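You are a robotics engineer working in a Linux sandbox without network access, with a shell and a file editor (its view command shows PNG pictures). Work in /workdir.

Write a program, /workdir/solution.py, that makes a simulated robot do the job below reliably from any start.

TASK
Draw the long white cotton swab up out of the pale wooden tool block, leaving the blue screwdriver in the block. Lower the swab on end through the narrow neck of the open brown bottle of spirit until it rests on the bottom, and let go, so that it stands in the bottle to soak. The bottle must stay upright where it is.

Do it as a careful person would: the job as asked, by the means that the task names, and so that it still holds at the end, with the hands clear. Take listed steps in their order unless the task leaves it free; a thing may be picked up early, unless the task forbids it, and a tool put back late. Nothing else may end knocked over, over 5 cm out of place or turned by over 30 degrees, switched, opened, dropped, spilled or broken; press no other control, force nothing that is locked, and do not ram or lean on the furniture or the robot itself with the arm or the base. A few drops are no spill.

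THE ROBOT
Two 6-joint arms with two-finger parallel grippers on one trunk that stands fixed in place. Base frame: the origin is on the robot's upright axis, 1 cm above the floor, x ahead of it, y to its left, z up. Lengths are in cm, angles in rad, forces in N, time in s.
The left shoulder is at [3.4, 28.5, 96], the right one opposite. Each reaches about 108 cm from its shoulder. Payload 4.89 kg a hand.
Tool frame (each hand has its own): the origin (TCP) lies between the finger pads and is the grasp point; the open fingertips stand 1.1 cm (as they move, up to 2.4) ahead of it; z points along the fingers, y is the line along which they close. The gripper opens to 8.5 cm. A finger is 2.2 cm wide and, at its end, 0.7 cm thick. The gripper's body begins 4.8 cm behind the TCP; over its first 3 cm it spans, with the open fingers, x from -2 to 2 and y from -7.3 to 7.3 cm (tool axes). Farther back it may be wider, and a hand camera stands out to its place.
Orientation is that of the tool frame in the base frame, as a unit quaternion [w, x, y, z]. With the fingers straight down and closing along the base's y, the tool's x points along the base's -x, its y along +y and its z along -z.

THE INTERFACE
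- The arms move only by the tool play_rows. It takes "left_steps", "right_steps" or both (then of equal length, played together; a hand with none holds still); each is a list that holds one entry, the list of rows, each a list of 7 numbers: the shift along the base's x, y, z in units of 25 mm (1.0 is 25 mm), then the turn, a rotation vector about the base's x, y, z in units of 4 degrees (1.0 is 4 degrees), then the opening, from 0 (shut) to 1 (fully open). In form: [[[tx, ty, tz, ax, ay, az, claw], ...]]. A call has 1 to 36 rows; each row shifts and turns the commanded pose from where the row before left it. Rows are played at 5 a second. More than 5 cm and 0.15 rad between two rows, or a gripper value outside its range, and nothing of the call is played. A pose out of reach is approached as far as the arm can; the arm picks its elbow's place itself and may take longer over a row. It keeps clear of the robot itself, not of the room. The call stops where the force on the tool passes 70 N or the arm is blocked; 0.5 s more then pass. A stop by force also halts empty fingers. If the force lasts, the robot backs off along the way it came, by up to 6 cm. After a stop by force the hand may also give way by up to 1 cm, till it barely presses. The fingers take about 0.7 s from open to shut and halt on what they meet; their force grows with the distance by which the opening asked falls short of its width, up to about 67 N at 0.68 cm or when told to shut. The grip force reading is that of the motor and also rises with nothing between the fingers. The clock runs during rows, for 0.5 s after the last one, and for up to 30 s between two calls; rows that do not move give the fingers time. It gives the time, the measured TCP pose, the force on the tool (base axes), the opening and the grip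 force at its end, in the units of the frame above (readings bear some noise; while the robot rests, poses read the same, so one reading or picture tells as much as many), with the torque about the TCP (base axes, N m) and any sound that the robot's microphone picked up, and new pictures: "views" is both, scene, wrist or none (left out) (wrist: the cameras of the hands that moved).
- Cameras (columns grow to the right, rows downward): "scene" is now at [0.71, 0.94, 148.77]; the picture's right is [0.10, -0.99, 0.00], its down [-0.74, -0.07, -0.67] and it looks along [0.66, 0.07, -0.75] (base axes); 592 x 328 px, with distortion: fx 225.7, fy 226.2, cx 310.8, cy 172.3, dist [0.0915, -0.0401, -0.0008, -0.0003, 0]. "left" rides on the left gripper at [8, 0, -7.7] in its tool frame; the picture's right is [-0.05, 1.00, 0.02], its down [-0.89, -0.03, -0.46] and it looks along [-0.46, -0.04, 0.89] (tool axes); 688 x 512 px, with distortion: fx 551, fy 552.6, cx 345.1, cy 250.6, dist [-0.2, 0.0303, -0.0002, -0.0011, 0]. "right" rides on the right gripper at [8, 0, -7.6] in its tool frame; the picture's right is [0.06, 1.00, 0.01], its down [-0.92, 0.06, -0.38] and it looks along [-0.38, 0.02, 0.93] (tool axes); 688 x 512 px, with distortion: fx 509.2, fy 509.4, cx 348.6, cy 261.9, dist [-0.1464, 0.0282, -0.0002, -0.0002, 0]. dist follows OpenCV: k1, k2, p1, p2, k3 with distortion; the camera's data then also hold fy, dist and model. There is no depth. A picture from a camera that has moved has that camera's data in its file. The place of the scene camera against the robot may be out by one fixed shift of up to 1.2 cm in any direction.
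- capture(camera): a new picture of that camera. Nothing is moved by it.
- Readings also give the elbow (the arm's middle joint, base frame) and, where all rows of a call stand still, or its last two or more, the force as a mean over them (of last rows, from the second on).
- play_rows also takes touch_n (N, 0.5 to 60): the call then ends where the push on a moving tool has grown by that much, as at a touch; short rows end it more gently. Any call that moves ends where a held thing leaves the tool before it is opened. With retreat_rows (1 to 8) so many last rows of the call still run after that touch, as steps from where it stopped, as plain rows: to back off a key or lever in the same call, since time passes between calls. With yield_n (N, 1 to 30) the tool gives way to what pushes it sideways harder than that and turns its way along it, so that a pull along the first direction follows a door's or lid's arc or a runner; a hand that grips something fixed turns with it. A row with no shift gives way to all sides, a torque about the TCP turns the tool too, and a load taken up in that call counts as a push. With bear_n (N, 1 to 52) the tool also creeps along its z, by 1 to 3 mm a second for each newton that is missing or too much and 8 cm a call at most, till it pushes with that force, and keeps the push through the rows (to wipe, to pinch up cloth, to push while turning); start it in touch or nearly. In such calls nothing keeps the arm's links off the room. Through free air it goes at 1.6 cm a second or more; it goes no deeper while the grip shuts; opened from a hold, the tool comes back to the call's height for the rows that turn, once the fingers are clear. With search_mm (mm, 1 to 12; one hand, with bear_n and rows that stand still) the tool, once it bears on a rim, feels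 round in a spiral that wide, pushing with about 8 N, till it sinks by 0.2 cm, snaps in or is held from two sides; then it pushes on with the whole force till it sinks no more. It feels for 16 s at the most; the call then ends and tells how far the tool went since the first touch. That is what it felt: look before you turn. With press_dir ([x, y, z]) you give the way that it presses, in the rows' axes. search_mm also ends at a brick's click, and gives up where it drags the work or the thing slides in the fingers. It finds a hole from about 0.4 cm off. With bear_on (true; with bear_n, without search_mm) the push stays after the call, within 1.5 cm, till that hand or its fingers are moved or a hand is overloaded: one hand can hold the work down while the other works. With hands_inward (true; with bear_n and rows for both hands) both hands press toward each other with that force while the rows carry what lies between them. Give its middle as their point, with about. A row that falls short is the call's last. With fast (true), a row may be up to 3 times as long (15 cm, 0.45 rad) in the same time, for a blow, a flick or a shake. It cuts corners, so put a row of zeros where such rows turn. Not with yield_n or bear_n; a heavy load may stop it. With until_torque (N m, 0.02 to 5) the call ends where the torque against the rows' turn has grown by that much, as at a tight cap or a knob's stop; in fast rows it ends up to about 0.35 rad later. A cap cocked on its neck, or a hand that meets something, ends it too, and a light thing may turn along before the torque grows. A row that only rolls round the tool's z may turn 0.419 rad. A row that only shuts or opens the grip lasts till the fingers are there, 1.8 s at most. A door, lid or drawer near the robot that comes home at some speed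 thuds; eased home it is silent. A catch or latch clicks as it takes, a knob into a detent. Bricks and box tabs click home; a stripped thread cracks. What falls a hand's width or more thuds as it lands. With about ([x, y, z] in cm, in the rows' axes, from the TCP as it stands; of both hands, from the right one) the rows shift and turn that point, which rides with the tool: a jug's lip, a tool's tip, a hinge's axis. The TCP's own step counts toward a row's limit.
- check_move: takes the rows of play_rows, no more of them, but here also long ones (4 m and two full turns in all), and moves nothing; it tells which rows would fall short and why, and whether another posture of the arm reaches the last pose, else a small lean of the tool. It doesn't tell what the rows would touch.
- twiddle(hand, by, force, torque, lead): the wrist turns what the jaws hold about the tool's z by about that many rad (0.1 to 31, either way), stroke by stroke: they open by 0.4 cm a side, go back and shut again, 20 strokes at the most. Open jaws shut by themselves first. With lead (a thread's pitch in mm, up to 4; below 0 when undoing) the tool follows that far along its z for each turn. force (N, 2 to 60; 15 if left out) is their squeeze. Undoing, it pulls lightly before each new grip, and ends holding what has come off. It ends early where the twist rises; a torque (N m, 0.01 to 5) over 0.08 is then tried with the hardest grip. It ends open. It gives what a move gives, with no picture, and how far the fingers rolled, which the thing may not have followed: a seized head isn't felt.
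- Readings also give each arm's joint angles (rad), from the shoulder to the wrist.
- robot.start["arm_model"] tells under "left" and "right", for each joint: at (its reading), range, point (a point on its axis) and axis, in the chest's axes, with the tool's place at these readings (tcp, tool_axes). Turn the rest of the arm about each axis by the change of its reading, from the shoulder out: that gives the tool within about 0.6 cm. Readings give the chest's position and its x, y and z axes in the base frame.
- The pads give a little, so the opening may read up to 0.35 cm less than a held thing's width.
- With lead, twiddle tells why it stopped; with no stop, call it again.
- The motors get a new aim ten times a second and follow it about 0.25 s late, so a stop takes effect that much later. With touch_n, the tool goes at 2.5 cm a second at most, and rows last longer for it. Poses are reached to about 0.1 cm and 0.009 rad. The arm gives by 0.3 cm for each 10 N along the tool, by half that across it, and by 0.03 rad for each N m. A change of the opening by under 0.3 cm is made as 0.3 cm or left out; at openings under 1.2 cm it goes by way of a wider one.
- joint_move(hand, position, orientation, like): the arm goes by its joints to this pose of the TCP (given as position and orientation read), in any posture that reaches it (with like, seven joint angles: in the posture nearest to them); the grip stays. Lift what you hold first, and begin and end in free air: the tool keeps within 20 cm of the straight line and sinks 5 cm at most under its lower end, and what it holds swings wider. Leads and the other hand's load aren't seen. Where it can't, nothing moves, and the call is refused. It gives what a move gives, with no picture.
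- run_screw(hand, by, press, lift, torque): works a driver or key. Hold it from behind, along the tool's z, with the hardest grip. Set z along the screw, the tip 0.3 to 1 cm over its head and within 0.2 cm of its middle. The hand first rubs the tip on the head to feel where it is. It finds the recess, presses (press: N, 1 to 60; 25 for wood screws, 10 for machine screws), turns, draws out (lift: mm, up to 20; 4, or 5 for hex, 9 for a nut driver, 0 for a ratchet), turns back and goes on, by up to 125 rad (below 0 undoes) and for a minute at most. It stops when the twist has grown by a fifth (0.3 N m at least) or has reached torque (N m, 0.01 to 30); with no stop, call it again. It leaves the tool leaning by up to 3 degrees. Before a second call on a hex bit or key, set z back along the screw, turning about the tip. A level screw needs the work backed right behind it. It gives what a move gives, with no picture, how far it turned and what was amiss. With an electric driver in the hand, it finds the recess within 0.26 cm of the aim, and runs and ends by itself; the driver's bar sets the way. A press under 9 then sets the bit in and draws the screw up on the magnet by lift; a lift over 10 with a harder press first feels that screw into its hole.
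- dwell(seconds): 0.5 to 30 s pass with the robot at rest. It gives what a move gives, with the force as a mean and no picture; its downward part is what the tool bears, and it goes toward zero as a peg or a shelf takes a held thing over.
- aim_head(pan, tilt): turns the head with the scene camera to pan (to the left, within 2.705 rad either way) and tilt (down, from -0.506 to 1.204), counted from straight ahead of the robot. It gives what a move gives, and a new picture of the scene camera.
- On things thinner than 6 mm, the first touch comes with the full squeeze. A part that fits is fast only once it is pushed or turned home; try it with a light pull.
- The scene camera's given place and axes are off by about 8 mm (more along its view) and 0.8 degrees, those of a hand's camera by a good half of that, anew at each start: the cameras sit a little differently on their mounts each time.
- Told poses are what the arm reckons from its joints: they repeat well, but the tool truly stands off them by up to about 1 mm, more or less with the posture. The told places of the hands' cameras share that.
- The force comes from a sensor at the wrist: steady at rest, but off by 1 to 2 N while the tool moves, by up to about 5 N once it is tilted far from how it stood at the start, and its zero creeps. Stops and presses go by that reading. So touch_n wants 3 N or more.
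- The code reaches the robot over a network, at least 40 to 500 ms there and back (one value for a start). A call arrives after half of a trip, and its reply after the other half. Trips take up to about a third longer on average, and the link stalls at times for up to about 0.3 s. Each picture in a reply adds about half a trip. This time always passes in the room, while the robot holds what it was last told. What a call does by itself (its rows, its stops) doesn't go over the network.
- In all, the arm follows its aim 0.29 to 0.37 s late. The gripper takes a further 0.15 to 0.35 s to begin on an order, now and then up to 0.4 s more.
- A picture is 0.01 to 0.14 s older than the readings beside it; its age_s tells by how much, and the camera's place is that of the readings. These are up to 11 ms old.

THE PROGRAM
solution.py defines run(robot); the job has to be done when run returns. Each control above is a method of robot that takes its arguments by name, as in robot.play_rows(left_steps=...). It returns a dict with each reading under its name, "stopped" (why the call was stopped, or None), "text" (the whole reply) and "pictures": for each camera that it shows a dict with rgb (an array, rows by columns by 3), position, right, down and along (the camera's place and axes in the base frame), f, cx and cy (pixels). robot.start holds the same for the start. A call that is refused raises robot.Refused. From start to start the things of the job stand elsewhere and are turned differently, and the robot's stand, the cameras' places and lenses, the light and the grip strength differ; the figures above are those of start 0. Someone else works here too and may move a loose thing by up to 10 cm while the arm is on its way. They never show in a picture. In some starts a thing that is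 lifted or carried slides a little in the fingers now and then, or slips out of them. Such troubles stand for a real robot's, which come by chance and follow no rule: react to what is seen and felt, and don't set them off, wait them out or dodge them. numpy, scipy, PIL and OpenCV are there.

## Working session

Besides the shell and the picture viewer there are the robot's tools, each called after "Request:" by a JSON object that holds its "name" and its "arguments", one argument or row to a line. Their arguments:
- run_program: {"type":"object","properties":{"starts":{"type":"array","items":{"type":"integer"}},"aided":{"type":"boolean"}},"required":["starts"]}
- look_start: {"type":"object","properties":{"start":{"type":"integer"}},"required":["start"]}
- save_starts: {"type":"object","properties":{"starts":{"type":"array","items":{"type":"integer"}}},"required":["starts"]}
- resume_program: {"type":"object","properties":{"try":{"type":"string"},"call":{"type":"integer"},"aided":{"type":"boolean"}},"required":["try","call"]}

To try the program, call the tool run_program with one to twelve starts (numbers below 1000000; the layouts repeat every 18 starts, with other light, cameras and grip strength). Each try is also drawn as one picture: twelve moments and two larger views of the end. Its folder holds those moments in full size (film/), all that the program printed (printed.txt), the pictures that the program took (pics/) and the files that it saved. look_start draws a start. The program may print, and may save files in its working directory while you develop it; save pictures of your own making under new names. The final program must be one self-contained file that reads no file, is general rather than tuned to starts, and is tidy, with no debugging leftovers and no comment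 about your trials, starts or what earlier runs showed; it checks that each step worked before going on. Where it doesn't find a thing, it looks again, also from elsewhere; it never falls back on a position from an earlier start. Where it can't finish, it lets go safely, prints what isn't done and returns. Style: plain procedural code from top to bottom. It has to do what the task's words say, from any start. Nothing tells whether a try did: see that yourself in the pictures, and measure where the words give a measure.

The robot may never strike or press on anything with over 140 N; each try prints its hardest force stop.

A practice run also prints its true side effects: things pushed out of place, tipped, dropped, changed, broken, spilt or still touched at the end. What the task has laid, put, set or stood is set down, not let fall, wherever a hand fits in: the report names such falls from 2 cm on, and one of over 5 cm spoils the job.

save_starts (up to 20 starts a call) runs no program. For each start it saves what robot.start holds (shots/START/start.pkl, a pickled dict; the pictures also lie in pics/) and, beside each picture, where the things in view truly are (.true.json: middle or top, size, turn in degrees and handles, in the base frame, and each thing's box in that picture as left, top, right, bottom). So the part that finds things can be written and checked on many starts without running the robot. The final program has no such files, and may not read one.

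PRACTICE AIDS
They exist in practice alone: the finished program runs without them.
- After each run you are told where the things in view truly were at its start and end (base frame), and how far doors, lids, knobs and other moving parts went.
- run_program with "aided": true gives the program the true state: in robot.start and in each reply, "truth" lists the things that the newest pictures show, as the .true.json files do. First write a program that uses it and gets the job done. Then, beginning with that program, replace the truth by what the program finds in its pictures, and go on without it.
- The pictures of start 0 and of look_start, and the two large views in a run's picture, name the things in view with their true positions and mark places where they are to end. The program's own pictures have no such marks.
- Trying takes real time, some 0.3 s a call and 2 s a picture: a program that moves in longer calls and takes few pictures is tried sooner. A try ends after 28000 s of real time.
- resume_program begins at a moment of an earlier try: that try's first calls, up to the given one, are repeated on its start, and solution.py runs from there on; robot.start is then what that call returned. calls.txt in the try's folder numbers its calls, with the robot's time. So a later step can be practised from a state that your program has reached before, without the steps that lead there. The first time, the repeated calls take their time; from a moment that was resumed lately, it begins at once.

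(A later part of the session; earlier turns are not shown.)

```bash
cd /workdir && cat src/50_swab.py src/60_arms.py
```

```text
# ---------------------------------------------------------------- seeing the swab

HEAD_MIDDLE = 0.6       # from the swab's cotton end to where the cotton is thickest
HEAD_RADIUS = 0.23
STICK_RADIUS = 0.12


def white_heads(view, height):
    """Pixels and scores of small white blobs that could be an upright cotton head at about this height."""
    white = np.ascontiguousarray(view.tone.min(-1))
    distance = np.linalg.norm(at_height(view, view.axes[:, 2], height) - view.position)
    size = max(0.8, 0.7 * HEAD_RADIUS * view.focal[0] / distance)
    response = (blur(white, size) - blur(white, 2.5 * size)) * view.sight
    pixels = np.argwhere((response == ndimage.maximum_filter(response, 5)) & (response > 0.02))[:, ::-1]
    if not len(pixels):
        return np.zeros((0, 2)), np.zeros(0)
    directions = rays(view, pixels)
    centres = view.position + directions * (view.position[2] - height) / np.maximum(-directions[:, 2:], 0.3)
    side = unit(np.cross(UP, directions))
    onward = np.cross(directions, side)
    inside = [0.15 * UP, -0.3 * UP, 0.1 * side, -0.1 * side]
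    outside = [k * UP + sign * 0.6 * side for k in (0.3, -0.2, -0.8) for sign in (-1, 1)]
    beyond = [HEAD_MIDDLE * UP + 0.55 * onward + k * side for k in (-0.3, -0.15, 0, 0.15, 0.3)]
    inside, outside, beyond = (np.sort([sample(white, project(view, centres + offset)) for offset in offsets], 0)
                               for offsets in (inside, outside, beyond))
    scores = inside[1] - np.maximum(outside[-2], beyond[-1])
    tint = np.ptp(sample(view.tone, pixels), axis=-1)
    good = (scores > 0.06) & (tint < 0.5) & (sample(white, pixels) > np.median(white))
    return pixels[good].astype(float), np.tanh(scores[good] / 0.3)


def head_places(views, heights):
    """Places at the given heights where several views agree on a white head, the likeliest first."""
    spots = [white_heads(view, np.mean(heights)) for view in views]
    places = []
    for view, (pixels, _) in zip(views, spots):
        for pixel in pixels:
            points = at_height(view, rays(view, pixel), heights)
            support = []
            for other, (other_pixels, scores) in zip(views, spots):
                apart = np.linalg.norm(project(other, points)[:, None] - other_pixels, axis=-1)
                slack = 2.5 if other.arm is view.arm else 11.0
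                support.append((scores * np.exp(-(apart / slack) ** 2)).max(1, initial=0))
            support = np.array(support)
            best = support.sum(0).argmax()
            if (support[:, best] > 0.15).sum() >= 3:
                places.append((support[:, best].sum(), points[best]))
    distinct = []
    for score, point in sorted(places, key=lambda place: -place[0]):
        if all(np.linalg.norm(point - other) > 2 for _, other in distinct):
            distinct.append((score, point))
    return distinct


def ridges(tones):
    """How clearly, up to 1, the middle two of four strips of tones stand out against the outer two."""
    a, b, c, d = ndimage.gaussian_filter1d(tones, 1.2, axis=1)
    ab, bc, cd, ad = (np.linalg.norm(step, axis=-1) for step in (a - b, b - c, c - d, a - d))
    return np.tanh(np.minimum(np.sqrt(ab * cd), (ab + bc + cd - ad) / 2) / 0.35)


def stick_line(view, top, axis, length, slack, backdrop=None):
    """The stick that runs down from about top, against axis, as one picture shows it.

    slack is how far to the side it may be at the top and after length. Lines that the view backdrop shows
    as well do not count. The result has the plane through camera and stick (normal), its clarity from
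    0 to 1, and a point on the ray to its lower end, if that is in sight.
    """
    side = unit(np.cross(axis, top - view.position))
    grain = 0.04
    along = np.arange(-1.0, length + 4.0, 0.1)
    half = int((max(slack) * 1.5 + 0.6) / grain)
    spine = top - np.outer(along, axis)
    pixel = np.linalg.norm(spine - view.position, axis=1)[:, None, None] / view.focal[0]
    strip = spine[:, None] + np.outer(np.arange(-half, half + 1) * grain, side)
    near, far = np.maximum(STICK_RADIUS - 1.3 * pixel, 0), STICK_RADIUS + 1.7 * pixel
    probes = np.array([strip + offset * side for offset in (-far, -near, near, far)])
    pixels = project(view, probes)
    seen = sample(view.sight, pixels).min(0) > 0.99
    tones = sample(view.tone, pixels)
    ridge = ridges(tones) * seen
    if backdrop is not None:
        ridge = np.minimum(ridge, ridges(tones - sample(backdrop.tone, project(backdrop, probes))))

    def columns(at_top, at_end, places):
        offsets = at_top + (at_end - at_top) * places / length
        return np.rint(offsets / grain + half).astype(int).clip(0, 2 * half)

    rows = np.flatnonzero((along > 1.9) & (along < length))
    lines = np.array(list(product(*(np.arange(-room, room + 0.01, grain) for room in slack))))
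    sums = ridge[rows, columns(lines[:, :1], lines[:, 1:], along[rows])].sum(1)
    close = (sums >= 0.9 * sums.max()) & (np.abs(lines - lines[sums.argmax()]).max(1) < 0.3)
    at_top, at_end = lines[close].mean(0)
    line = spine + np.outer(at_top + (at_end - at_top) * along / length, side)
    on_line = np.arange(len(along)), columns(at_top, at_end, along)
    ridge, seen = ridge[on_line], seen[on_line]
    stick = SimpleNamespace(view=view, normal=unit(np.cross(line[0] - view.position, line[-1] - line[0])),
                            clarity=ridge[rows].sum() / max(seen[rows].sum(), 25), end=None)
    last = rows[0] + np.cumsum(ridge[rows[0]:] - 0.5 * stick.clarity).argmax()
    if last + 6 < len(along) and seen[last:last + 6].all():
        stick.end = line[last]
    return stick


def standing_swab(views, points, table):
    """The cotton end of a swab that stands free above something low, such as the block, or None."""
    found = [(1.0, None)]
    for support, head in head_places(views, table + np.arange(11, 19, 0.25)):
        apart, height = np.linalg.norm(points[:, :2] - head[:2], axis=1), points[:, 2] - table
        crowd = (apart > 2.2) & (apart < 5.5) & (points[:, 2] > head[2] - 1)
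        under = height[apart < 3]
        if 12.5 < head[2] - table < 18 and crowd.sum() < 40 and len(under) > 30 and np.median(under) > 2.5:
            top = head + HEAD_MIDDLE * UP
            clarity = sorted(stick_line(view, top, UP, 8, (0.6, 2.0)).clarity for view in views)[-2]
            found.append((support * clarity ** 2, top))
    return max(found, key=lambda entry: entry[0])[1]


def head_fits(view, tops, axis):
    """How well, up to 1, the picture shows a white cotton head that ends at each of tops."""
    gaze = tops.mean((0, 1)) - view.position
    side = unit(np.cross(axis, gaze))
    onward = np.cross(unit(gaze), side)
    gap = max(0.07, 1.3 * np.linalg.norm(gaze) / view.focal[0])
    cap = [np.cos(angle) * onward + np.sin(angle) * side for angle in np.linspace(-1.1, 1.1, 5)]
    outline = [(0.17 * (normal - axis), normal) for normal in cap]
    outline += [(sign * radius * side - depth * axis, sign * side) for sign in (-1, 1)
                for depth, radius in ((0.3, 0.2), (HEAD_MIDDLE, HEAD_RADIUS), (0.9, 0.22), (1.2, 0.19))]
    inside, outside = (np.array([sample(view.tone, project(view, tops + point + sign * gap * normal))
                                 for point, normal in outline]) for sign in (-1, 1))
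    edges = np.tanh((inside.min(-1) - outside.min(-1)) / 0.2) * (outside.min(-1) > BLACK)
    return edges.mean(0) - np.maximum(np.ptp(inside, axis=-1) - 0.3, 0).mean(0)


def heads_near(view, top, axis, slack):
    """Score, end and axis of each cotton head that this picture may show within slack of top."""
    steps = np.arange(-slack, slack + 0.01, 0.06)
    offsets = np.stack(np.meshgrid(steps, steps), -1) @ view.axes[:, :2].T
    side = unit(np.cross(axis, top - view.position))
    axes = [unit(axis + lean * side) for lean in (-0.13, 0, 0.13)]
    fits = np.array([head_fits(view, top + offsets, each) for each in axes])
    scores = fits.max(0)
    peaks = np.argwhere((scores == ndimage.maximum_filter(scores, 9)) & (scores > 0.6))
    return [(scores[i, j], top + offsets[i, j], axes[fits[:, i, j].argmax()]) for i, j in peaks]


def top_near(view, expected):
    """Where this picture shows the end of a cotton head on a stick, close to where it is expected, or None."""
    found = [(0.2, None)]
    for score, top, axis in heads_near(view, expected, UP, 2.7):
        clarity = stick_line(view, top, axis, 10, (0.12, 1.8)).clarity
        found.append((score * clarity / (1 + 0.15 * np.sum((top - expected) ** 2)), top))
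    return max(found, key=lambda entry: entry[0])[1]


def swab_between(views, lines):
    """The swab, if three of the sight lines agree on its top and three of the pictures on its axis."""
    for three in combinations(lines, 3):
        top, misfit = meeting_point(three)
        if misfit > 0.15:
            continue
        sticks = [stick_line(view, top, UP, 10, (0.16, 2.2)) for view in views]
        choices = combinations([stick for stick in sticks if stick.clarity > 0.2], 3)
        for chosen in sorted(choices, key=lambda choice: -sum(stick.clarity for stick in choice)):
            _, spread, directions = np.linalg.svd([stick.normal for stick in chosen])
            if spread[2] < 0.035 * spread[1]:
                return SimpleNamespace(top=top, axis=directions[2] * np.sign(directions[2, 2]))
    return None


# ---------------------------------------------------------------- the arms

def describe_arm(start, hand):
    """Link lengths and camera mount of one arm, and what the program keeps track of for it."""
    model = start["arm_model"][hand]
    points, axes = np.array(model["point"]), np.array(model["axis"])
    flat = points - np.outer((points - points[0]) @ axes[1], axes[1])
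    position, tool = pose_of(start, hand)
    camera = start["pictures"][hand]
    gaze = tool.T @ camera["along"]
    return SimpleNamespace(
        hand=hand, base=points[0] + start["chest position"],
        upper=np.linalg.norm(flat[3] - flat[0]), fore=np.linalg.norm(flat[4] - flat[3]),
        side=(points[6] - points[0]) @ axes[1], wrist=abs((points[6] - points[5]) @ axes[5]),
        tool=abs((model["tcp"] - points[5]) @ axes[6]),
        eye=tool.T @ (camera["position"] - position), pitch=np.arctan2(-gaze[0], gaze[2]),
        camera_error=np.zeros(3), claw=1.0, held=None)


def arm_shape(arm, pose):
    """Spheres that cover the arm, its hand and a held swab in this pose, and the reach left to spare."""
    position, axes = pose
    centre = position - arm.tool * axes[:, 2]
    span = max(np.linalg.norm((centre - arm.base)[:2]), abs(arm.side))
    swing = azimuth_of(centre - arm.base) - np.arcsin(arm.side / span)
    across = heading(swing + np.pi / 2)
    link = unit(np.cross(axes[:, 2], across))
    knuckle = centre - arm.wrist * link
    wrist = knuckle - arm.side * across
    stretch = np.linalg.norm(wrist - arm.base)
    spare = min(arm.upper + arm.fore - 1.2 - stretch, stretch - 25, span - 25,
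                80 * (0.97 + np.sign(arm.base[1]) * swing),
                150 * (0.95 - abs(axes[:, 2] @ across)), 200 * (0.97 - axes[:, 0] @ link))
    rise = np.arccos(np.clip((arm.upper ** 2 + stretch ** 2 - arm.fore ** 2) / (2 * arm.upper * stretch), -1, 1))
    elbow = arm.base + arm.upper * turn(-rise * across) @ unit(wrist - arm.base)
    half = 4.25 * arm.claw
    finger = np.array([[0, half + 0.3, finger_reach(2 * half) - 1.2, 1.2], [0, half + 0.9, -1.4, 1.5],
                       [0, 2.4 + 0.7 * half, -4.0, 2.2], [0, 4.2 + 0.2 * half, -6.5, 2.3]])
    hand = [finger, finger * [1, -1, 1, 1], [[*arm.eye, 3.0], [5, 0, -10, 3.2], [0, 0, -8, 3.6]]]
    if arm.held is not None:
        hand.append(rod(*arm.held, 0.3, 10))
    hand = np.concatenate(hand)
    hand[:, :3] = position + hand[:, :3] @ axes.T
    return np.concatenate([
        hand, rod(position - 12 * axes[:, 2], centre - 2 * axes[:, 2], 4.6, 5),
        rod(centre, knuckle - 2 * link, 4.6, 4), rod(knuckle, wrist + 0.2 * (wrist - knuckle), 4.6, 5),
        rod(wrist, elbow, 5.0, 10)]), spare


def current(job, arm):
    return pose_of(job.reading, arm.hand)


def partner(job, arm):
    return next(other for other in job.arms if other is not arm)


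def holder(job):
    return next((arm for arm in job.arms if arm.held is not None), None)


def partner_shape(job, arm):
    other = partner(job, arm)
    return arm_shape(other, current(job, other))[0]


def held_ends(arm, pose):
    """Where the upper and the lower end of the held swab are with the tool in this pose."""
    return pose[0] + arm.held @ pose[1].T


def room_at(job, arm, poses, others=None):
    """The least gap to the things on the table and to other spheres, and the least reach to spare."""
    shapes = [arm_shape(arm, pose) for pose in poses]
    spare = min(spare for _, spare in shapes)
    if spare < 0:
        return -np.inf, spare
    spheres = np.concatenate([spheres for spheres, _ in shapes])
    gap = gap_to_columns(spheres, job.columns)
    return (gap if others is None else min(gap, gap_between(spheres, others) - 3)), spare


def holds_something(job, arm):
    return 0.03 < job.reading[arm.hand + "_opening"] < 0.8


def play(job, moves, step=3.0, **options):
    """Moves each (arm, pose) of moves on a straight line, by step cm a row. Tells whether all arrived."""
    changes = [pose_change(current(job, arm), pose) for arm, pose in moves]
    count = int(max(max(np.linalg.norm(shift), 25 * np.linalg.norm(rotvec)) for shift, rotvec in changes) / step) + 1
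    for done in range(0, count, 34):
        steps = {}
        for (arm, _), (shift, rotvec) in zip(moves, changes):
            row = np.r_[shift / count / 2.5, np.degrees(rotvec) / count / 4, arm.claw].tolist()
            steps[arm.hand + "_steps"] = [[row] * min(34, count - done) + [[0] * 6 + [arm.claw]] * 2]
        job.reading = job.robot.play_rows(**steps, **options)
        if holder(job) is not None and not holds_something(job, holder(job)):
            holder(job).held = None
            raise Setback("the swab slipped out of the fingers")
        if job.reading["stopped"]:
            return False
    return all(np.linalg.norm(current(job, arm)[0] - pose[0]) < 0.6 for arm, pose in moves)


def set_claw(job, arm, claw):
    arm.claw = claw
    job.reading = job.robot.play_rows(**{arm.hand + "_steps": [[[0] * 6 + [claw]] * 4]})


def route(job, arm, goal):
    """Poses that lead to the goal within reach, clear of the things on the table and of the other arm."""
    start = current(job, arm)
    others = partner_shape(job, arm)
    tightest_end = min(room_at(job, arm, [pose], others)[0] for pose in (start, goal))
    middle = (start[0] + goal[0]) / 2, turn(pose_change(start, goal)[1] / 2) @ start[1]
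    outward = heading(azimuth_of(middle[0] - arm.base))
    level = max(start[0][2], goal[0][2])
    ways = [[goal]]
    for lift, back, aside in product((0, 4, 8, 13, 18), (0, 6, 13, 22, 32), (0, -14, 14)):
        first, between, last = (shifted(pose, (level + lift - pose[0][2]) * UP - back * outward)
                                for pose in (start, middle, goal))
        between = shifted(between, aside * np.cross(UP, outward))
        ways += [[between, goal], [first, between, goal], [between, last, goal], [first, between, last, goal]]
    ways.sort(key=lambda way: sum(np.linalg.norm(b[0] - a[0]) + 1 for a, b in zip([start] + way, way)))
    best, best_gap = None, min(1.0, max(tightest_end, -1) - 0.3)
    for way in ways:
        gap = np.inf
        for a, b in zip([start] + way, way):
            gap = min(gap, room_at(job, arm, poses_between(a, b, 2.0), others)[0])
            if gap <= best_gap:
                break
        if gap > best_gap:
            best, best_gap = way, gap
            if gap >= min(3.5, max(tightest_end, 0) - 0.3):
                break
    return best


def travel(job, arm, goal, views="none"):
    """Takes the hand to the goal through free air. Its camera is rolled to or from the top only on the spot."""
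    rolls = [(position, tool_axes(azimuth_of(axes[:, 2]), np.arccos(-axes[2, 2])))
             for position, axes in (current(job, arm), goal) if axes[2, 0] > 0.6]
    for stop in rolls + [goal]:
        way = route(job, arm, stop)
        if way is None:
            raise Setback(f"there is no free way for the {arm.hand} hand")
        for pose in way:
            step = 3.0 if arm.held is None else 2.0
            if not play(job, [(arm, pose)], step, views=views if pose is goal else "none"):
                raise Setback(f"the {arm.hand} hand was held up on its way")


def park(job, arm):
    """Draws the hand up and back to its own side."""
    azimuth = np.clip(job.bearing, -0.88, 0.88) + np.sign(arm.base[1]) * 0.05
    position = arm.base * [1, 1, 0] + 50 * heading(azimuth) + arm.side * heading(azimuth + np.pi / 2)
    travel(job, arm, (position + (job.table + 44) * UP, tool_axes(azimuth, 0.15)))


# ---------------------------------------------------------------- aiming the hands' cameras

def look_pose(arm, eye, target):
    """The tool's pose with which its camera looks from eye at target."""
    gaze = target - eye
    axes = tool_axes(azimuth_of(gaze), np.arctan2(np.hypot(*gaze[:2]), -gaze[2]) - arm.pitch)
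    return eye - axes @ arm.eye, axes


def viewpoints(job, arm, target, distances, others):
    """Free poses from which the camera looks at target; merit rates distance, slant, room and a clear sight."""
    ahead = azimuth_of(target - arm.base)
    screens = cut_down(job.columns, target, 4.5, 0)
    found = []
    for swing, slant, distance in product(np.linspace(-0.7, 0.7, 11), np.linspace(0.45, 1.2, 6), distances):
        if distance * np.sin(slant) * abs(np.sin(swing)) > 22:
            continue
        eye = target + distance * (np.cos(slant) * UP - np.sin(slant) * heading(ahead + swing))
        past_swab = 0 if arm.held is None else 0.05 * UP - np.copysign(0.2, swing) * heading(ahead + swing + np.pi / 2)
        pose = look_pose(arm, eye, target + distance * (0.08 * UP + past_swab))
        gap, spare = room_at(job, arm, [pose], others)
        if gap > 2.5 and spare > 0.5 and (arm.held is None or held_ends(arm, pose)[1, 2] > job.mouth[2] + 2):
            sight = rod(eye, target - 2 * UP, 0.0, 30)
            clear = min(gap_to_columns(sight, screens), gap_between(sight[:18], others), 2)
            merit = 2 * clear + min(gap, 6) / 6 - abs(slant - 0.95) - 1.5 * np.log(distance)
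            found.append(SimpleNamespace(pose=pose, azimuth=ahead + swing, slant=slant, merit=merit))
    return found


def views_around(job, arm, target, distances):
    """Yields up to eight pictures of target, each from a direction well apart from those before it."""
    options = viewpoints(job, arm, target, distances, partner_shape(job, arm))
    angles = np.array([(option.azimuth, 0.8 * option.slant) for option in options])
    merits = np.array([option.merit for option in options])
    taken = []
    for _ in options[:8]:
        apart = cdist(angles, angles[taken] if taken else [angles.mean(0)]).min(1)
        taken.append(np.argmax(merits + 3 * np.minimum(apart, 0.9)))
        merits[taken] = -np.inf
        travel(job, arm, options[taken[-1]].pose, views="wrist")
        yield make_view(arm, job.reading)


def look(job, arms):
    """A picture from each of these hands, taken at rest."""
    play(job, [(arm, current(job, arm)) for arm in arms], views="wrist")
    return [make_view(arm, job.reading) for arm in arms]


def calibrate_cameras(job):
    """Finds how each camera sits on its hand from the sight of the open and the half shut fingers."""
    for arm in job.arms:
        arm.claw = 0.35
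    for view in look(job, job.arms):
        view.arm.camera_error = camera_error([make_view(view.arm, job.robot.start), view])
```

```bash
cd /workdir && sed -n 1,270p src/70_steps.py
```

```text
# ---------------------------------------------------------------- looking the table over

def stereo_views(job, focus):
    """Three pictures of the table around focus from each hand, taken a few centimetres apart."""
    ahead = heading(azimuth_of(focus))
    poses = []
    for arm in job.arms:
        aside = np.sign(arm.base[1]) * np.cross(UP, ahead)
        eye, target = focus - 41 * ahead + 18 * aside + 52 * UP, focus + 5 * aside
        home = arm.base * [1, 1, 0] + 45 * heading(np.clip(azimuth_of(focus - arm.base), -1, 1)) + (focus[2] + 46) * UP
        options = (look_pose(arm, place, target) for place in np.linspace(eye, home, 30))
        poses.append(next((pose for pose in options if arm_shape(arm, pose)[1] > 3), look_pose(arm, home, target)))
    order = 1 if azimuth_of(focus) > azimuth_of(sum(current(job, arm)[0] for arm in job.arms)) else -1
    views = {}
    for arm, pose in list(zip(job.arms, poses))[::order]:
        travel(job, arm, pose, views="wrist")
        views[arm.hand] = [make_view(arm, job.reading)]
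    for axis in (0, 1):
        moves = [(arm, shifted(pose, 4 * views[arm.hand][0].axes[:, axis] * (-1 if axis else np.sign(arm.base[1]))))
                 for arm, pose in zip(job.arms, poses)]
        play(job, moves, step=1.5, views="wrist")
        for arm in job.arms:
            views[arm.hand].append(make_view(arm, job.reading))
    return [views[arm.hand] for arm in job.arms]


def note_bottle(job, mouth):
    """Records where the bottle's mouth is, and its body among the obstacles."""
    if job.mouth is not None:
        job.columns = cut_down(job.columns, job.mouth, 4.5, 0)
    job.mouth = mouth
    body = [mouth + 2 * heading(angle) - 4.5 * UP for angle in np.arange(0, 6.2, 0.5)]
    job.columns = np.concatenate([cut_down(job.columns, mouth, 4.5, 0), body, [mouth]])


def survey(job):
    """Maps the table and finds the bottle and, unless it is held, the swab, looking farther afield if need be."""
    for arm in job.arms:
        arm.claw = 1.0 if arm.held is None else 0.0
    ahead = heading(job.bearing)
    foci = [(92 + far) * ahead + aside * np.cross(UP, ahead)
            for far, aside in ((0, 0), (4, -26), (-4, 16), (-14, -8), (10, -8))]
    points, sightings, swab, visited = np.zeros((0, 3)), [], None, []
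    while foci and len(visited) < 6:
        visited.append(foci.pop(0))
        triples = stereo_views(job, visited[-1] + job.table * UP)
        views = sum(triples, [])
        points = np.concatenate([points] + [stereo_points(triple) for triple in triples])
        job.table = table_height(points, job.table) or job.table
        job.columns, job.mouth = obstacle_columns(points, job.table), None
        seen = [bottle for view in views for bottle in bottles_in(view, job.table)]
        groups = [[b for b in seen if np.linalg.norm(b.mouth - a.mouth) < 2.5] for a in seen]
        if any(len(group) > 1 for group in groups):
            sightings = max(groups, key=lambda group: sum(bottle.share for bottle in group))
        top = None if holder(job) else standing_swab(views, points, job.table)
        if top is not None:
            swab = SimpleNamespace(top=top, axis=UP)
        if sightings:
            note_bottle(job, np.median([bottle.mouth for bottle in sightings], axis=0))
            job.bottle_height = np.median([bottle.height for bottle in sightings])
        if sightings and (swab or holder(job)):
            places = np.array([job.mouth, swab.top] if swab else [job.mouth]) * [1, 1, 0]
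            foci = [place for place in places if cdist([place], visited).min() > 30]
            if not foci:
                job.bearing = azimuth_of(places.sum(0))
                return swab
    raise Setback("the swab was not found" if sightings else "the bottle was not found")


# ---------------------------------------------------------------- taking the swab

HOVER = 2.5             # height of the swab's lower end over the mouth before it goes in
CLAW_AROUND_SWAB = 0.4


def slant_hold(tilt, overhang, length):
    """The hold of a swab that is gripped at overhang from its upper end, with the fingers at tilt to it.

    The stick runs aslant out to the pads' tips: square across them it would roll toward the palm.
    """
    axis = tool_axes(0, tilt).T @ UP
    top = np.array([-0.3, 0.0, 1.4]) + overhang * axis
    return np.array([top, top - length * axis])


def hold_pose(held, end, axis, azimuth):
    """The tool's pose that puts the held swab's lower end at end, with the swab along axis."""
    level = tool_axes(0, 0)
    axes = turn_between(UP, axis) @ turn(azimuth * UP) @ turn_between(level @ unit(held[0] - held[1]), UP) @ level
    return end - axes @ held[1], axes


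def best_azimuth(job, arm, held, stations):
    """Merit and azimuth of the best way to turn the hand while the swab passes stations (end, axis)."""
    ahead = azimuth_of(stations[0][0] - arm.base)
    bare = SimpleNamespace(**{**vars(arm), "held": None, "claw": CLAW_AROUND_SWAB})
    around = SimpleNamespace(columns=cut_down(job.columns, stations[0][0], 4.0, job.table + 4))
    options = [(-np.inf, ahead)]
    for swing in np.linspace(-0.9, 0.9, 13):
        gap, spare = room_at(around, bare, [hold_pose(held, *station, ahead + swing) for station in stations])
        if gap > 0.5:
            options.append((2 * np.log(min(gap, 4.5)) + 0.12 * min(spare, 9) - 0.5 * swing ** 2, ahead + swing))
    return max(options)


def best_hold(job, arm, stations, overhang, least_tilt):
    """The hold and azimuth with which this hand has the most room while the swab passes the stations."""
    plans = []
    for tilt in np.arange(least_tilt, 0.9, 0.085):
        held = slant_hold(tilt, overhang, job.length)
        merit, azimuth = best_azimuth(job, arm, held, stations)
        plans.append(SimpleNamespace(merit=merit - 1.5 * tilt ** 2, held=held, azimuth=azimuth, stations=stations))
    return max(plans, key=lambda plan: plan.merit)


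def block_plan(job, arm, swab):
    """The grip under the cotton head. The hand starts above the swab, grips it, sets it upright and draws it out."""
    foot = swab.top - job.length * swab.axis
    upright = foot + 1.7 * (swab.axis - UP) + 0.4 * UP
    stations = [(foot + 7 * swab.axis, swab.axis), (foot, swab.axis), (upright, UP), (upright + 14 * UP, UP)]
    return best_hold(job, arm, stations, overhang=3.4, least_tilt=0.53)


def bottle_stations(job):
    """The swab over the bottle and in it."""
    return [(job.mouth + (HOVER + 0.5) * UP, UP), (job.mouth - job.bottle_height * UP, UP)]


def bottle_plan(job, arm):
    """The grip on the bare end, which is all that stays out of the bottle."""
    return best_hold(job, arm, bottle_stations(job), overhang=0.7, least_tilt=0.35)


def note_length(job, swab):
    """Records the length of the swab, whose hole ends a little above the table."""
    job.length = (swab.top[2] - job.table - 0.5) / swab.axis[2]


def choose_worker(job, swab):
    """The arm with the most room both at the block and at the bottle."""
    note_length(job, swab)
    merits = [block_plan(job, arm, swab).merit + bottle_plan(job, arm).merit for arm in job.arms]
    if max(merits) == -np.inf:
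        raise Setback("neither hand has room to take the swab to the bottle")
    return job.arms[np.argmax(merits)]


def measure_swab(job, arm, expected):
    """The swab's cotton end and axis from close pictures, taken from three sides or more."""
    views, lines = [], []
    for view in views_around(job, arm, expected - 4 * UP, (23, 27, 32, 38)):
        views.append(view)
        top = top_near(view, expected)
        if top is not None:
            lines.append((view.position, top))
        swab = swab_between(views, lines)
        if swab:
            return swab
        if len(views) > 2 * len(lines) + 3:
            break
    raise Setback("the swab was not seen clearly from close by")


def still_there(view, swab):
    """Tells whether the picture shows the swab's head or its stick where they were measured."""
    heads = heads_near(view, swab.top, swab.axis, 0.6)
    return bool(heads) or stick_line(view, swab.top, swab.axis, 10, (0.2, 0.3)).clarity > 0.5


def close_on_swab(job, arm, grip):
    """Moves the open fingers from where they wait to the pose grip and shuts them on the swab."""
    job.way_out = arm, current(job, arm)
    if not play(job, [(arm, grip)], step=0.5, touch_n=6):
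        raise Setback("the fingers met something beside the swab")
    set_claw(job, arm, 0.0)
    if not holds_something(job, arm):
        raise Setback("the fingers missed the swab")


def take_swab(job, arm, swab):
    """Grips the swab under its cotton head and draws it up out of the block."""
    note_length(job, swab)
    job.pick = best_hold(job, arm, block_stations(job, swab), True)
    if job.pick.merit == -np.inf:
        raise Setback("there is no room for the hand at the block")
    above, grip, upright, raised = (hold_pose(job.pick.held, *each, job.pick.azimuth) for each in job.pick.stations)
    arm.claw = CLAW_AROUND_SWAB
    travel(job, arm, above, views="wrist")
    if not still_there(make_view(arm, job.reading), swab):
        raise Setback("the swab is no longer where it was seen")
    job.columns = cut_down(job.columns, swab.top, 3.5, job.table + 4)
    close_on_swab(job, arm, grip)
    arm.held, job.cotton_down = job.pick.held, False
    if not (play(job, [(arm, upright)], step=0.6) and play(job, [(arm, raised)], step=1.0)):
        raise Setback("the swab did not come free")
    job.way_out = None


# ---------------------------------------------------------------- turning it over

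STAND_OFF = 9.0         # how far an empty hand keeps back from the swab while the other one moves it


def measure_hold(job, arm, views, backdrop, mouths=(None, None)):
    """Fits the held swab's ends and the bottle's mouth to both pictures. Tells whether both show the swab."""
    position, axes = current(job, arm)
    ends = held_ends(arm, (position, axes))
    length = np.linalg.norm(ends[0] - ends[1])
    bare = min(length - 1.5, ends[0, 2] - job.mouth[2] - 1)
    expected = ends[0], (ends[0] - ends[1]) / length, bare
    sticks = [stick_line(view, *expected, (0.25, 0.05 * bare)) if view.arm is arm
              else stick_line(view, *expected, (1.8, 0.3 * bare), backdrop) for view in views]
    if min(stick.clarity for stick in sticks) < 0.2:
        return False

    def misfit(unknowns):
        shifts = unknowns.reshape(5, 3)
        top, end, mouth = np.vstack([ends, job.mouth]) + shifts[:3]
        errors = [shifts[0] / 0.35, shifts[1] / 3, shifts[2] / 0.2, [(np.linalg.norm(top - end) - length) / 0.3]]
        for stick, seen_mouth, shift in zip(sticks, mouths, shifts[3:]):
            eye = stick.view.position
            errors += [shift / (0.008 * np.linalg.norm(top - eye)), ([top, end] - eye - shift) @ stick.normal / 0.05]
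            if stick.end is not None and not job.cotton_down:
                errors.append(np.arctan(np.cross(end - eye - shift, unit(stick.end - eye)) / 0.3))
            if seen_mouth is not None:
                errors.append(np.cross(mouth - eye - shift, unit(seen_mouth - eye)) / 0.07)
        return np.concatenate(errors)

    shifts = least_squares(misfit, np.zeros(15)).x.reshape(5, 3)
    arm.held = arm.held + shifts[:2] @ axes
    job.mouth = job.mouth + shifts[2]
    return True


def pose_onto(held, ends, axes):
    """The pose, turned as little as may be from axes, in which a swab with these ends lies as in the hold."""
    axes = turn_between(axes @ unit(held[0] - held[1]), unit(ends[0] - ends[1])) @ axes
    return ends[1] - axes @ held[1], axes


def meeting_poses(job, giver, held):
    """The poses with the most room, high over the table, in which the giver's swab lies in this hold of the taker."""
    arms = giver, partner(job, giver)
    options = []
    for spin in (-1.57, -1.2, 1.2, 1.57):
        pair = [hold_pose(each, -job.length / 2 * UP, UP, azimuth) for each, azimuth in ((giver.held, 0), (held, spin))]
        giving, taking = (axes[:, 2] for _, axes in pair)
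        ahead, left = unit(giving + taking), unit(taking - giving) * np.sign(giver.base[1])
        for part, pitch, distance, aside in product((0.4, 0.8), (0, 0.3, 0.6), (56, 63, 70), (-10, 0, 10)):
            facing = turn(part * job.bearing * UP)
            middle = facing @ [distance, aside, job.table + 41]
            frame = facing @ turn([0, pitch, 0]) @ np.array([ahead, left, np.cross(ahead, left)])
            poses = [(middle + frame @ position, frame @ axes) for position, axes in pair]
            gap, spare = np.min([room_at(job, arm, [pose, drawn_back(pose, STAND_OFF)])
                                 for arm, pose in zip(arms, poses)], axis=0)
            effort = sum(axes[2, 0] for _, axes in poses) + 0.03 * np.linalg.norm(middle - job.mouth) - abs(spin)
            options.append((min(gap, 6) + 0.5 * min(spare, 8) - effort, poses))
    return max(options, key=lambda option: option[0])[1]


def pass_swab(job, giver, held):
    """The giver holds the swab out, and the other hand looks at it and takes it with this hold."""
    taker = partner(job, giver)
    taker.claw = CLAW_AROUND_SWAB
    offer, grip = meeting_poses(job, giver, held)
    travel(job, giver, drawn_back(offer, STAND_OFF))
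    travel(job, taker, drawn_back(grip, STAND_OFF))
    backdrop = look(job, [taker])[0]
    travel(job, giver, offer)
    measure_hold(job, giver, look(job, job.arms), backdrop)
```

```bash
cd /workdir && sed -n 271,501p src/70_steps.py; cat devtail.py; cat t13.py
```

```text
    ends = held_ends(giver, current(job, giver))
    grip = pose_onto(held, ends, grip[1])
    play(job, [(taker, drawn_back(grip, 5))], step=1.5)
    close_on_swab(job, taker, grip)
    giver.held, taker.held, job.way_out = None, (ends - grip[0]) @ grip[1], None
    set_claw(job, giver, CLAW_AROUND_SWAB)
    play(job, [(giver, drawn_back(current(job, giver), STAND_OFF))], step=1.5)


def turn_over(job, arm):
    """The other hand takes the swab by its middle, turns its bare end to this hand and gives it back."""
    helper = partner(job, arm)
    if arm.held is not None and not job.cotton_down:
        pass_swab(job, arm, slant_hold(0.85, job.length / 2 + 1.8, job.length))
    if helper.held is not None:
        pass_swab(job, helper, bottle_plan(job, arm).held[::-1])
        arm.held, job.cotton_down = arm.held[::-1], True


# ---------------------------------------------------------------- standing it in the bottle

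def measure_bottle(job, arm):
    """Finds the bottle's mouth anew in close pictures, taken from two sides."""
    for _ in range(2):
        seen = []
        for view in views_around(job, arm, job.mouth - 2 * UP, (26, 30, 35, 42)):
            for bottle in bottles_in(view, job.mouth[2] - job.bottle_height):
                for earlier in seen:
                    mouth, misfit = meeting_point([(each.view.position, each.mouth) for each in (earlier, bottle)])
                    cosine = unit(mouth - view.position) @ unit(mouth - earlier.view.position)
                    if cosine < 0.975 and misfit < 0.25 and np.linalg.norm(mouth - bottle.mouth) < 2.5:
                        note_bottle(job, mouth)
                        return
                seen.append(bottle)
        if not seen:
            break
        note_bottle(job, seen[-1].mouth)
    raise Setback("the bottle was not seen clearly from close by")


def post_watcher(job, arm, azimuth, shunned):
    """Sets the free hand's camera to watch the bottle from the side, away from shunned places.

    The swab waits a little beside the mouth, so that the camera first sees what lies behind its place.
    """
    watcher = partner(job, arm)
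    poses = [hold_pose(arm.held, *station, azimuth) for station in bottle_stations(job)]
    others = np.concatenate([arm_shape(arm, pose)[0] for pose in poses])
    options = viewpoints(job, watcher, job.mouth + 2 * UP, (30, 35, 41, 48, 56, 65, 75, 85, 95), others)
    if not options:
        raise Setback("the free hand cannot get a sight of the bottle")
    best = max(options, key=lambda option: option.merit + 3 * min(abs(option.azimuth - azimuth), 1.1)
               - sum(np.exp(-np.linalg.norm(option.pose[0] - place) / 8) for place in shunned))
    beside = [shifted(poses[0], offset * best.pose[1][:, 1]) for offset in (-2.5, 2.5)]
    travel(job, arm, max(beside, key=lambda pose: min(*room_at(job, arm, [pose]), 3)
                         - 0.1 * np.linalg.norm(pose[0] - current(job, arm)[0])))
    travel(job, watcher, best.pose)
    job.backdrop = look(job, [watcher])[0]


def off_centre(job, arm):
    """How far beside the middle of the mouth the line of the held swab passes."""
    top, end = held_ends(arm, current(job, arm))
    return np.linalg.norm(np.cross(job.mouth - end, unit(top - end)))


def centre_over_mouth(job, arm, azimuth):
    """Brings the swab upright over the mouth. Tells whether the pictures confirm that it is there."""
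    for _ in range(4):
        travel(job, arm, hold_pose(arm.held, job.mouth + HOVER * UP, UP, azimuth))
        views = look(job, job.arms)
        mouths = [mouth_near(view, job.mouth, job.bottle_height) for view in views]
        moved = all(mouth is None for mouth in mouths) and any(bottles_in(view, job.table) for view in views)
        if moved or not measure_hold(job, arm, views, job.backdrop, mouths):
            return False
        top = held_ends(arm, current(job, arm))[0]
        if off_centre(job, arm) < 0.5 and np.linalg.norm((top - job.mouth)[:2]) < 1.2:
            return True
    return False


def enter_neck(job, arm, azimuth):
    """Lowers the swab's end through the neck. Tells whether it went in; if not, it is raised again."""
    over = hold_pose(arm.held, job.mouth + HOVER * UP, UP, azimuth)
    job.way_out = arm, over
    play(job, [(arm, shifted(over, -1.0 * UP))], step=0.5)
    if play(job, [(arm, shifted(over, -(HOVER + 0.55 * job.bottle_height) * UP))], step=0.3, touch_n=4):
        views = look(job, job.arms)
        mouths = [mouth_near(view, job.mouth, job.bottle_height) for view in views]
        if any(mouth is not None for mouth in mouths) and measure_hold(job, arm, views, job.backdrop, mouths):
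            if off_centre(job, arm) < 0.95:
                return True
    play(job, [(arm, over)], step=1.0)
    job.way_out = None
    return False


def lower_to_bottom(job, arm):
    """Lowers the swab, at the last very slowly, until it is felt to bear on the bottom."""
    position, axes = current(job, arm)
    free = job.reading[arm.hand + "_ft_force"][2]
    bottom = job.mouth[2] - 0.968 * job.bottle_height
    down = held_ends(arm, (position, axes))[1, 2] - bottom
    fingers = min((position + axes @ [x, 0, finger_reach(0)])[2] for x in (-1.1, 1.1)) - job.mouth[2]
    deepest = min(down + 1.5, fingers + 0.2)
    for depth, step in ((down - 1.0, 0.25), (deepest, 0.08), (deepest, 0.08)):
        play(job, [(arm, (position - depth * UP, axes))], step=step, touch_n=3)
        push = job.reading[arm.hand + "_ft_force"][2] - free
        if push > 1.5:
            break
    left = held_ends(arm, current(job, arm))[1, 2] - bottom
    if left > (2.0 if push > 1.5 else 0.7):
        raise Setback("the swab did not reach the bottom")


def let_go(job, arm):
    """Opens the fingers and lifts them off the swab."""
    pose = current(job, arm)
    top = held_ends(arm, pose)[0]
    arm.held = job.way_out = None
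    set_claw(job, arm, 0.5)
    play(job, [(arm, shifted(pose, 7 * UP))], step=1.0)
    job.columns = np.concatenate([job.columns, [top]])


def stands_in_bottle(job):
    """Tells whether the watching camera shows the bottle in its place, with a stick out of its mouth."""
    view = look(job, [job.backdrop.arm])[0]
    mouth = mouth_near(view, job.mouth, job.bottle_height)
    return mouth is not None and stick_line(view, mouth + 4.3 * UP, UP, 4.5, (1.7, 1.1), job.backdrop).clarity > 0.3


def stand_in_bottle(job, arm):
    """Leads the held swab through the neck, sets it on the bottom and checks that it stays there."""
    watcher, shunned = partner(job, arm), []
    watcher.claw = 1.0
    for _ in range(4):
        merit, azimuth = best_azimuth(job, arm, arm.held, bottle_stations(job))
        if merit == -np.inf:
            raise Setback("there is no room for the hand over the bottle")
        post_watcher(job, arm, azimuth, shunned)
        if centre_over_mouth(job, arm, azimuth) and enter_neck(job, arm, azimuth):
            break
        shunned.append(current(job, watcher)[0])
        job.backdrop = None
        park(job, watcher)
        measure_bottle(job, arm)
    else:
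        raise Setback("the swab could not be led into the neck")
    lower_to_bottom(job, arm)
    let_go(job, arm)
    if not stands_in_bottle(job):
        raise Setback("the swab was not seen standing in the bottle")


# ---------------------------------------------------------------- the job

def back_off(job):
    """After a setback, takes the hand out of any tight place."""
    if job.way_out is not None:
        arm, pose = job.way_out
        job.way_out = None
        if arm.held is None:
            set_claw(job, arm, CLAW_AROUND_SWAB)
        play(job, [(arm, pose)], step=1.0)


def put_back(job, arm):
    """Lowers the swab, held by its end, where it was taken from, feeling for its hole, and lets go."""
    upright, raised = (hold_pose(arm.held, *station, job.pick.azimuth) for station in job.pick.stations[2:])
    travel(job, arm, raised)
    offsets = sorted(product(np.linspace(-1, 1, 7), (0, -0.3, 0.3), [0]), key=lambda o: abs(o[0]) + 2.5 * abs(o[1]))
    for offset in offsets @ turn(job.pick.azimuth * UP).T:
        play(job, [(arm, shifted(upright, offset + 4.2 * UP))], step=1.0)
        if play(job, [(arm, shifted(upright, offset + 0.5 * UP))], step=0.15, touch_n=3):
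            break
    let_go(job, arm)


def lay_down(job, arm):
    """Lowers the swab, held crosswise, onto the freest spot between block and bottle, and lets go."""
    spots = np.linspace(job.pick.stations[1][0], job.mouth - job.bottle_height * UP, 9) + 1.5 * UP
    poses = [(spot, tool_axes(azimuth_of(spot - arm.base) + swing, 0.3)) for spot in spots for swing in (-0.8, 0, 0.8)]
    low = max(poses, key=lambda pose: room_at(job, arm, [pose]))
    travel(job, arm, shifted(low, 5 * UP))
    play(job, [(arm, low)], step=0.15, touch_n=3)
    let_go(job, arm)


def soak_swab(job):
    """One attempt at the whole job, from whatever state the last one left."""
    back_off(job)
    if job.backdrop and not holder(job) and stands_in_bottle(job):
        return
    job.backdrop = None
    swab = survey(job)
    if swab:
        job.worker = choose_worker(job, swab)
    park(job, partner(job, job.worker))
    measure_bottle(job, job.worker)
    if swab:
        take_swab(job, job.worker, measure_swab(job, job.worker, swab.top))
    turn_over(job, job.worker)
    stand_in_bottle(job, job.worker)


def succeeds(job, step, *arguments):
    try:
        step(job, *arguments)
    except (Setback, job.robot.Refused) as setback:
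        print(f"Setback: {setback}.")
        return False
    return True


def run(robot):
    arms = [describe_arm(robot.start, hand) for hand in HANDS]
    middle = np.mean([pose_of(robot.start, hand)[0] for hand in HANDS], axis=0)
    job = SimpleNamespace(robot=robot, reading=robot.start, arms=arms, bearing=azimuth_of(middle),
                          table=middle[2] - 29, columns=np.zeros((1, 3)), mouth=None, bottle_height=None,
                          length=None, worker=None, pick=None, cotton_down=False, way_out=None, backdrop=None)
    play(job, [(arm, shifted(current(job, arm), (middle[2] + 12 - current(job, arm)[0][2]) * UP)) for arm in arms])
    calibrate_cameras(job)
    done = any(succeeds(job, soak_swab) for _ in range(5))
    succeeds(job, back_off)
    if holder(job):
        succeeds(job, park, partner(job, holder(job)))
        succeeds(job, put_back if holder(job) is job.worker else lay_down, holder(job))
    for arm in arms:
        succeeds(job, park, arm)
    print("The swab stands in the bottle." if done else "Not done: the swab does not stand in the bottle.")


# ==== development wrapper
import pickle as _pk, time as _time, traceback as _tb
_LOG=[]; _NOTES=[]
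def _fmt(x):
    if isinstance(x,np.ndarray): return str(np.round(x,2).tolist()) if x.size<10 else f'<{x.shape}>'
    if isinstance(x,(float,np.floating)): return f'{x:.2f}'
    if isinstance(x,SimpleNamespace):
        if hasattr(x,'tone'): return 'view:'+x.arm.hand
        if hasattr(x,'hand'): return x.hand
        return '{'+' '.join(f'{k}={_fmt(v)}' for k,v in vars(x).items() if k not in('poses','normal','stations'))+'}'
    if isinstance(x,(list,tuple)): return '('+', '.join(_fmt(v) for v in x)+')'
    return str(x)
def _note(t): _NOTES.append(f'[{len(_LOG)-1}] {t}')
_STACK=[]
def _trace(name):
    f=globals()[name]
    def g(*a,**k):
        quiet=any(n in("swab_between","standing_swab",'bottles_in','lying_swab','top_near') for n in _STACK)
        _STACK.append(name)
        try: r=f(*a,**k)
        except Setback as e: _note(f'{name} !! {e}'); raise
        finally: _STACK.pop()
        extra=_fmt(a[1].held) +_fmt(a[0].mouth) if name=='measure_hold' else _fmt((a[0].mouth,a[0].bottle_height,a[0].table)) if name in('survey','measure_bottle') else _fmt([(x.hand,x.held,a[0].reading[x.hand+'_opening'],a[0].reading[x.hand+'_ft_force']) for x in a[0].arms]) if name in('pass_swab','take_swab','close_on_swab') else ''
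        if not quiet: _note(f'{name} -> {_fmt(r)} {extra}')
        if name in('measure_swab','measure_hold','measure_bottle','lower_to_bottom','enter_neck','plan_grip','take_swab'):
            _LOG[-1].setdefault('ev',[]).append((name,dict(vars(r)) if name=='measure_swab' else _fmt(r),a[0].mouth,[(x.hand,x.held) for x in a[0].arms if x.held is not None]))
        return r
    globals()[name]=g
for _n in 'camera_error top_near bottles_in mouth_near standing_swab lying_swab survey choose_worker pass_swab plan_meeting stands_in_bottle close_on_swab heads_near off_centre put_back stick_line swab_between measure_swab take_swab measure_bottle measure_hold centre_over_mouth enter_neck lower_to_bottom let_go'.split():
    if _n in globals(): _trace(_n)
class _Proxy:
    def __init__(s,r): s._r=r; s.start=r.start; s.Refused=r.Refused; _LOG.append({k:v for k,v in r.start.items() if k!='pictures'})
    def __getattr__(s,n):
        def call(**k):
            r=getattr(s._r,n)(**k)
            e={a:b for a,b in r.items() if a!='pictures'}; e['pics']={c:np.array(p['position']) for c,p in r.get('pictures',{}).items()}; e['in']=list(_STACK); _LOG.append(e)
            known=('clock','left','right','chest','head pan')
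            odd=[l for l in r['text'].split('\n') if not l.startswith(known)]
            if r['stopped'] or odd: _note(f"t={r['clock']} STOP {[(r[h+'_opening'],r[h+'_ft_force']) for h in HANDS]} {[o[:130] for o in odd]}")
            return r
        return call
_run=run
def run(robot):
    t=_time.process_time()
    try: _run(_Proxy(robot))
    except Exception: _note(_tb.format_exc()); raise
    finally:
        _note(f'cpu {_time.process_time()-t:.0f}')
        _pk.dump(_LOG,open('log.pkl','wb')); open('notes.txt','w').write('\n'.join(_NOTES)+'\n')
# dry run of the turning and the carry with a perfect robot
from dev import *
import dev
from multiprocessing import Pool
G=run.__globals__
def setpose(job,arm,pose):
    q=Rotation.from_matrix(pose[1]).as_quat(); job.reading[arm.hand+'_position']=pose[0]; job.reading[arm.hand+'_orientation']=np.r_[q[3],q[:3]]
def diag(arm,pose):
    position, axes = pose
    centre = position - arm.tool * axes[:, 2]
    span = max(np.linalg.norm((centre - arm.base)[:2]), abs(arm.side))
    across = heading(azimuth_of(centre - arm.base) - np.arcsin(arm.side / span) + np.pi / 2)
    link = unit(np.cross(axes[:, 2], across))
    return abs(axes[:,2]@across), abs(np.degrees(np.arctan2(-axes[:,1]@link,-axes[:,0]@link)))
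def play(job,moves,step=3,**k):
    for arm,pose in moves:
        if arm.held is not None: job.carry+=np.linalg.norm(pose[0]-current(job,arm)[0])
        for p in poses_between(current(job,arm),pose,2):
            setpose(job,arm,p); job.w=np.maximum(job.w,diag(arm,p))
            S=[arm_shape(SimpleNamespace(**{**vars(a),'held':None}),current(job,a)) for a in job.arms]
            job.gaps.append(gap_between(S[0][0],S[1][0])); job.spare=min(job.spare,S[0][1],S[1][1])
            job.tg=min(job.tg,room_at(job,arm,[p])[0])
            if sys._getframe(1).f_code.co_name=='travel':
                h=holder(job); job.sg=min(job.sg,gap_between(rod(*held_ends(h,current(job,h)),.2,20),partner_shape(job,h)))
    job.n+=1; return True
def set_claw(job,arm,c):
    arm.claw=c
    if c==0: job.marks.append(f"{job.gaps[-1]:.1f}@{np.rint(current(job,arm)[0][:2]).astype(int)}z{current(job,arm)[1][2,2]:.1f}")
G.update(play=play,set_claw=set_claw,look=lambda j,a:[None]*2,measure_hold=lambda *a:True,holds_something=lambda *a:True)
def one(n):
    job,swab=pickle.load(open(f'jobs/{n}.pkl','rb')); job.gaps=[];job.marks=[];job.spare=job.sg=job.tg=99;job.n=0;job.carry=0;job.cotton_down=False;job.w=np.zeros(2)
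    try:
        arm=choose_worker(job,swab); p=job.pick=block_plan(job,arm,swab); arm.held=p.held; park(job,partner(job,arm))
        setpose(job,arm,hold_pose(p.held,*p.stations[3],p.azimuth));  arm.claw=0; job.n=0; t=time.time()
        job.columns = cut_down(job.columns, swab.top, 3.5, job.table + 4)
        turn_over(job,arm); partner(job,arm).claw=1.
        post_watcher(job,arm,best_azimuth(job,arm,arm.held,bottle_stations(job))[1],[]); r='ok'
    except Setback as e: r=str(e)
    T=lambda h:round(np.degrees(np.arctan2(*(h[1]-h[0])[[0,2]])))
    return ' '.join(map(str,[n%18,n,arm.hand[0],r,T(p.held),T(holder(job).held),'n',job.n,*job.marks,f'min {min(job.gaps):.1f} sw {job.sg:.1f} tb {job.tg:.1f} sp {job.spare:.1f} w {job.w[0]:.2f} {job.w[1]:.0f} carry {job.carry:.0f} cpu {time.time()-t:.0f}']))
N=sorted((int(f[5:-4]) for f in glob.glob('jobs/*.pkl')),key=lambda n:(n%18,n))
if len(sys.argv)<2: N=list({n%18:n for n in N}.values())
elif sys.argv[1]!='all': N=list(map(int,sys.argv[1:]))
if __name__=='__main__':
    for l in Pool(2).imap(one,N): print(l)
```

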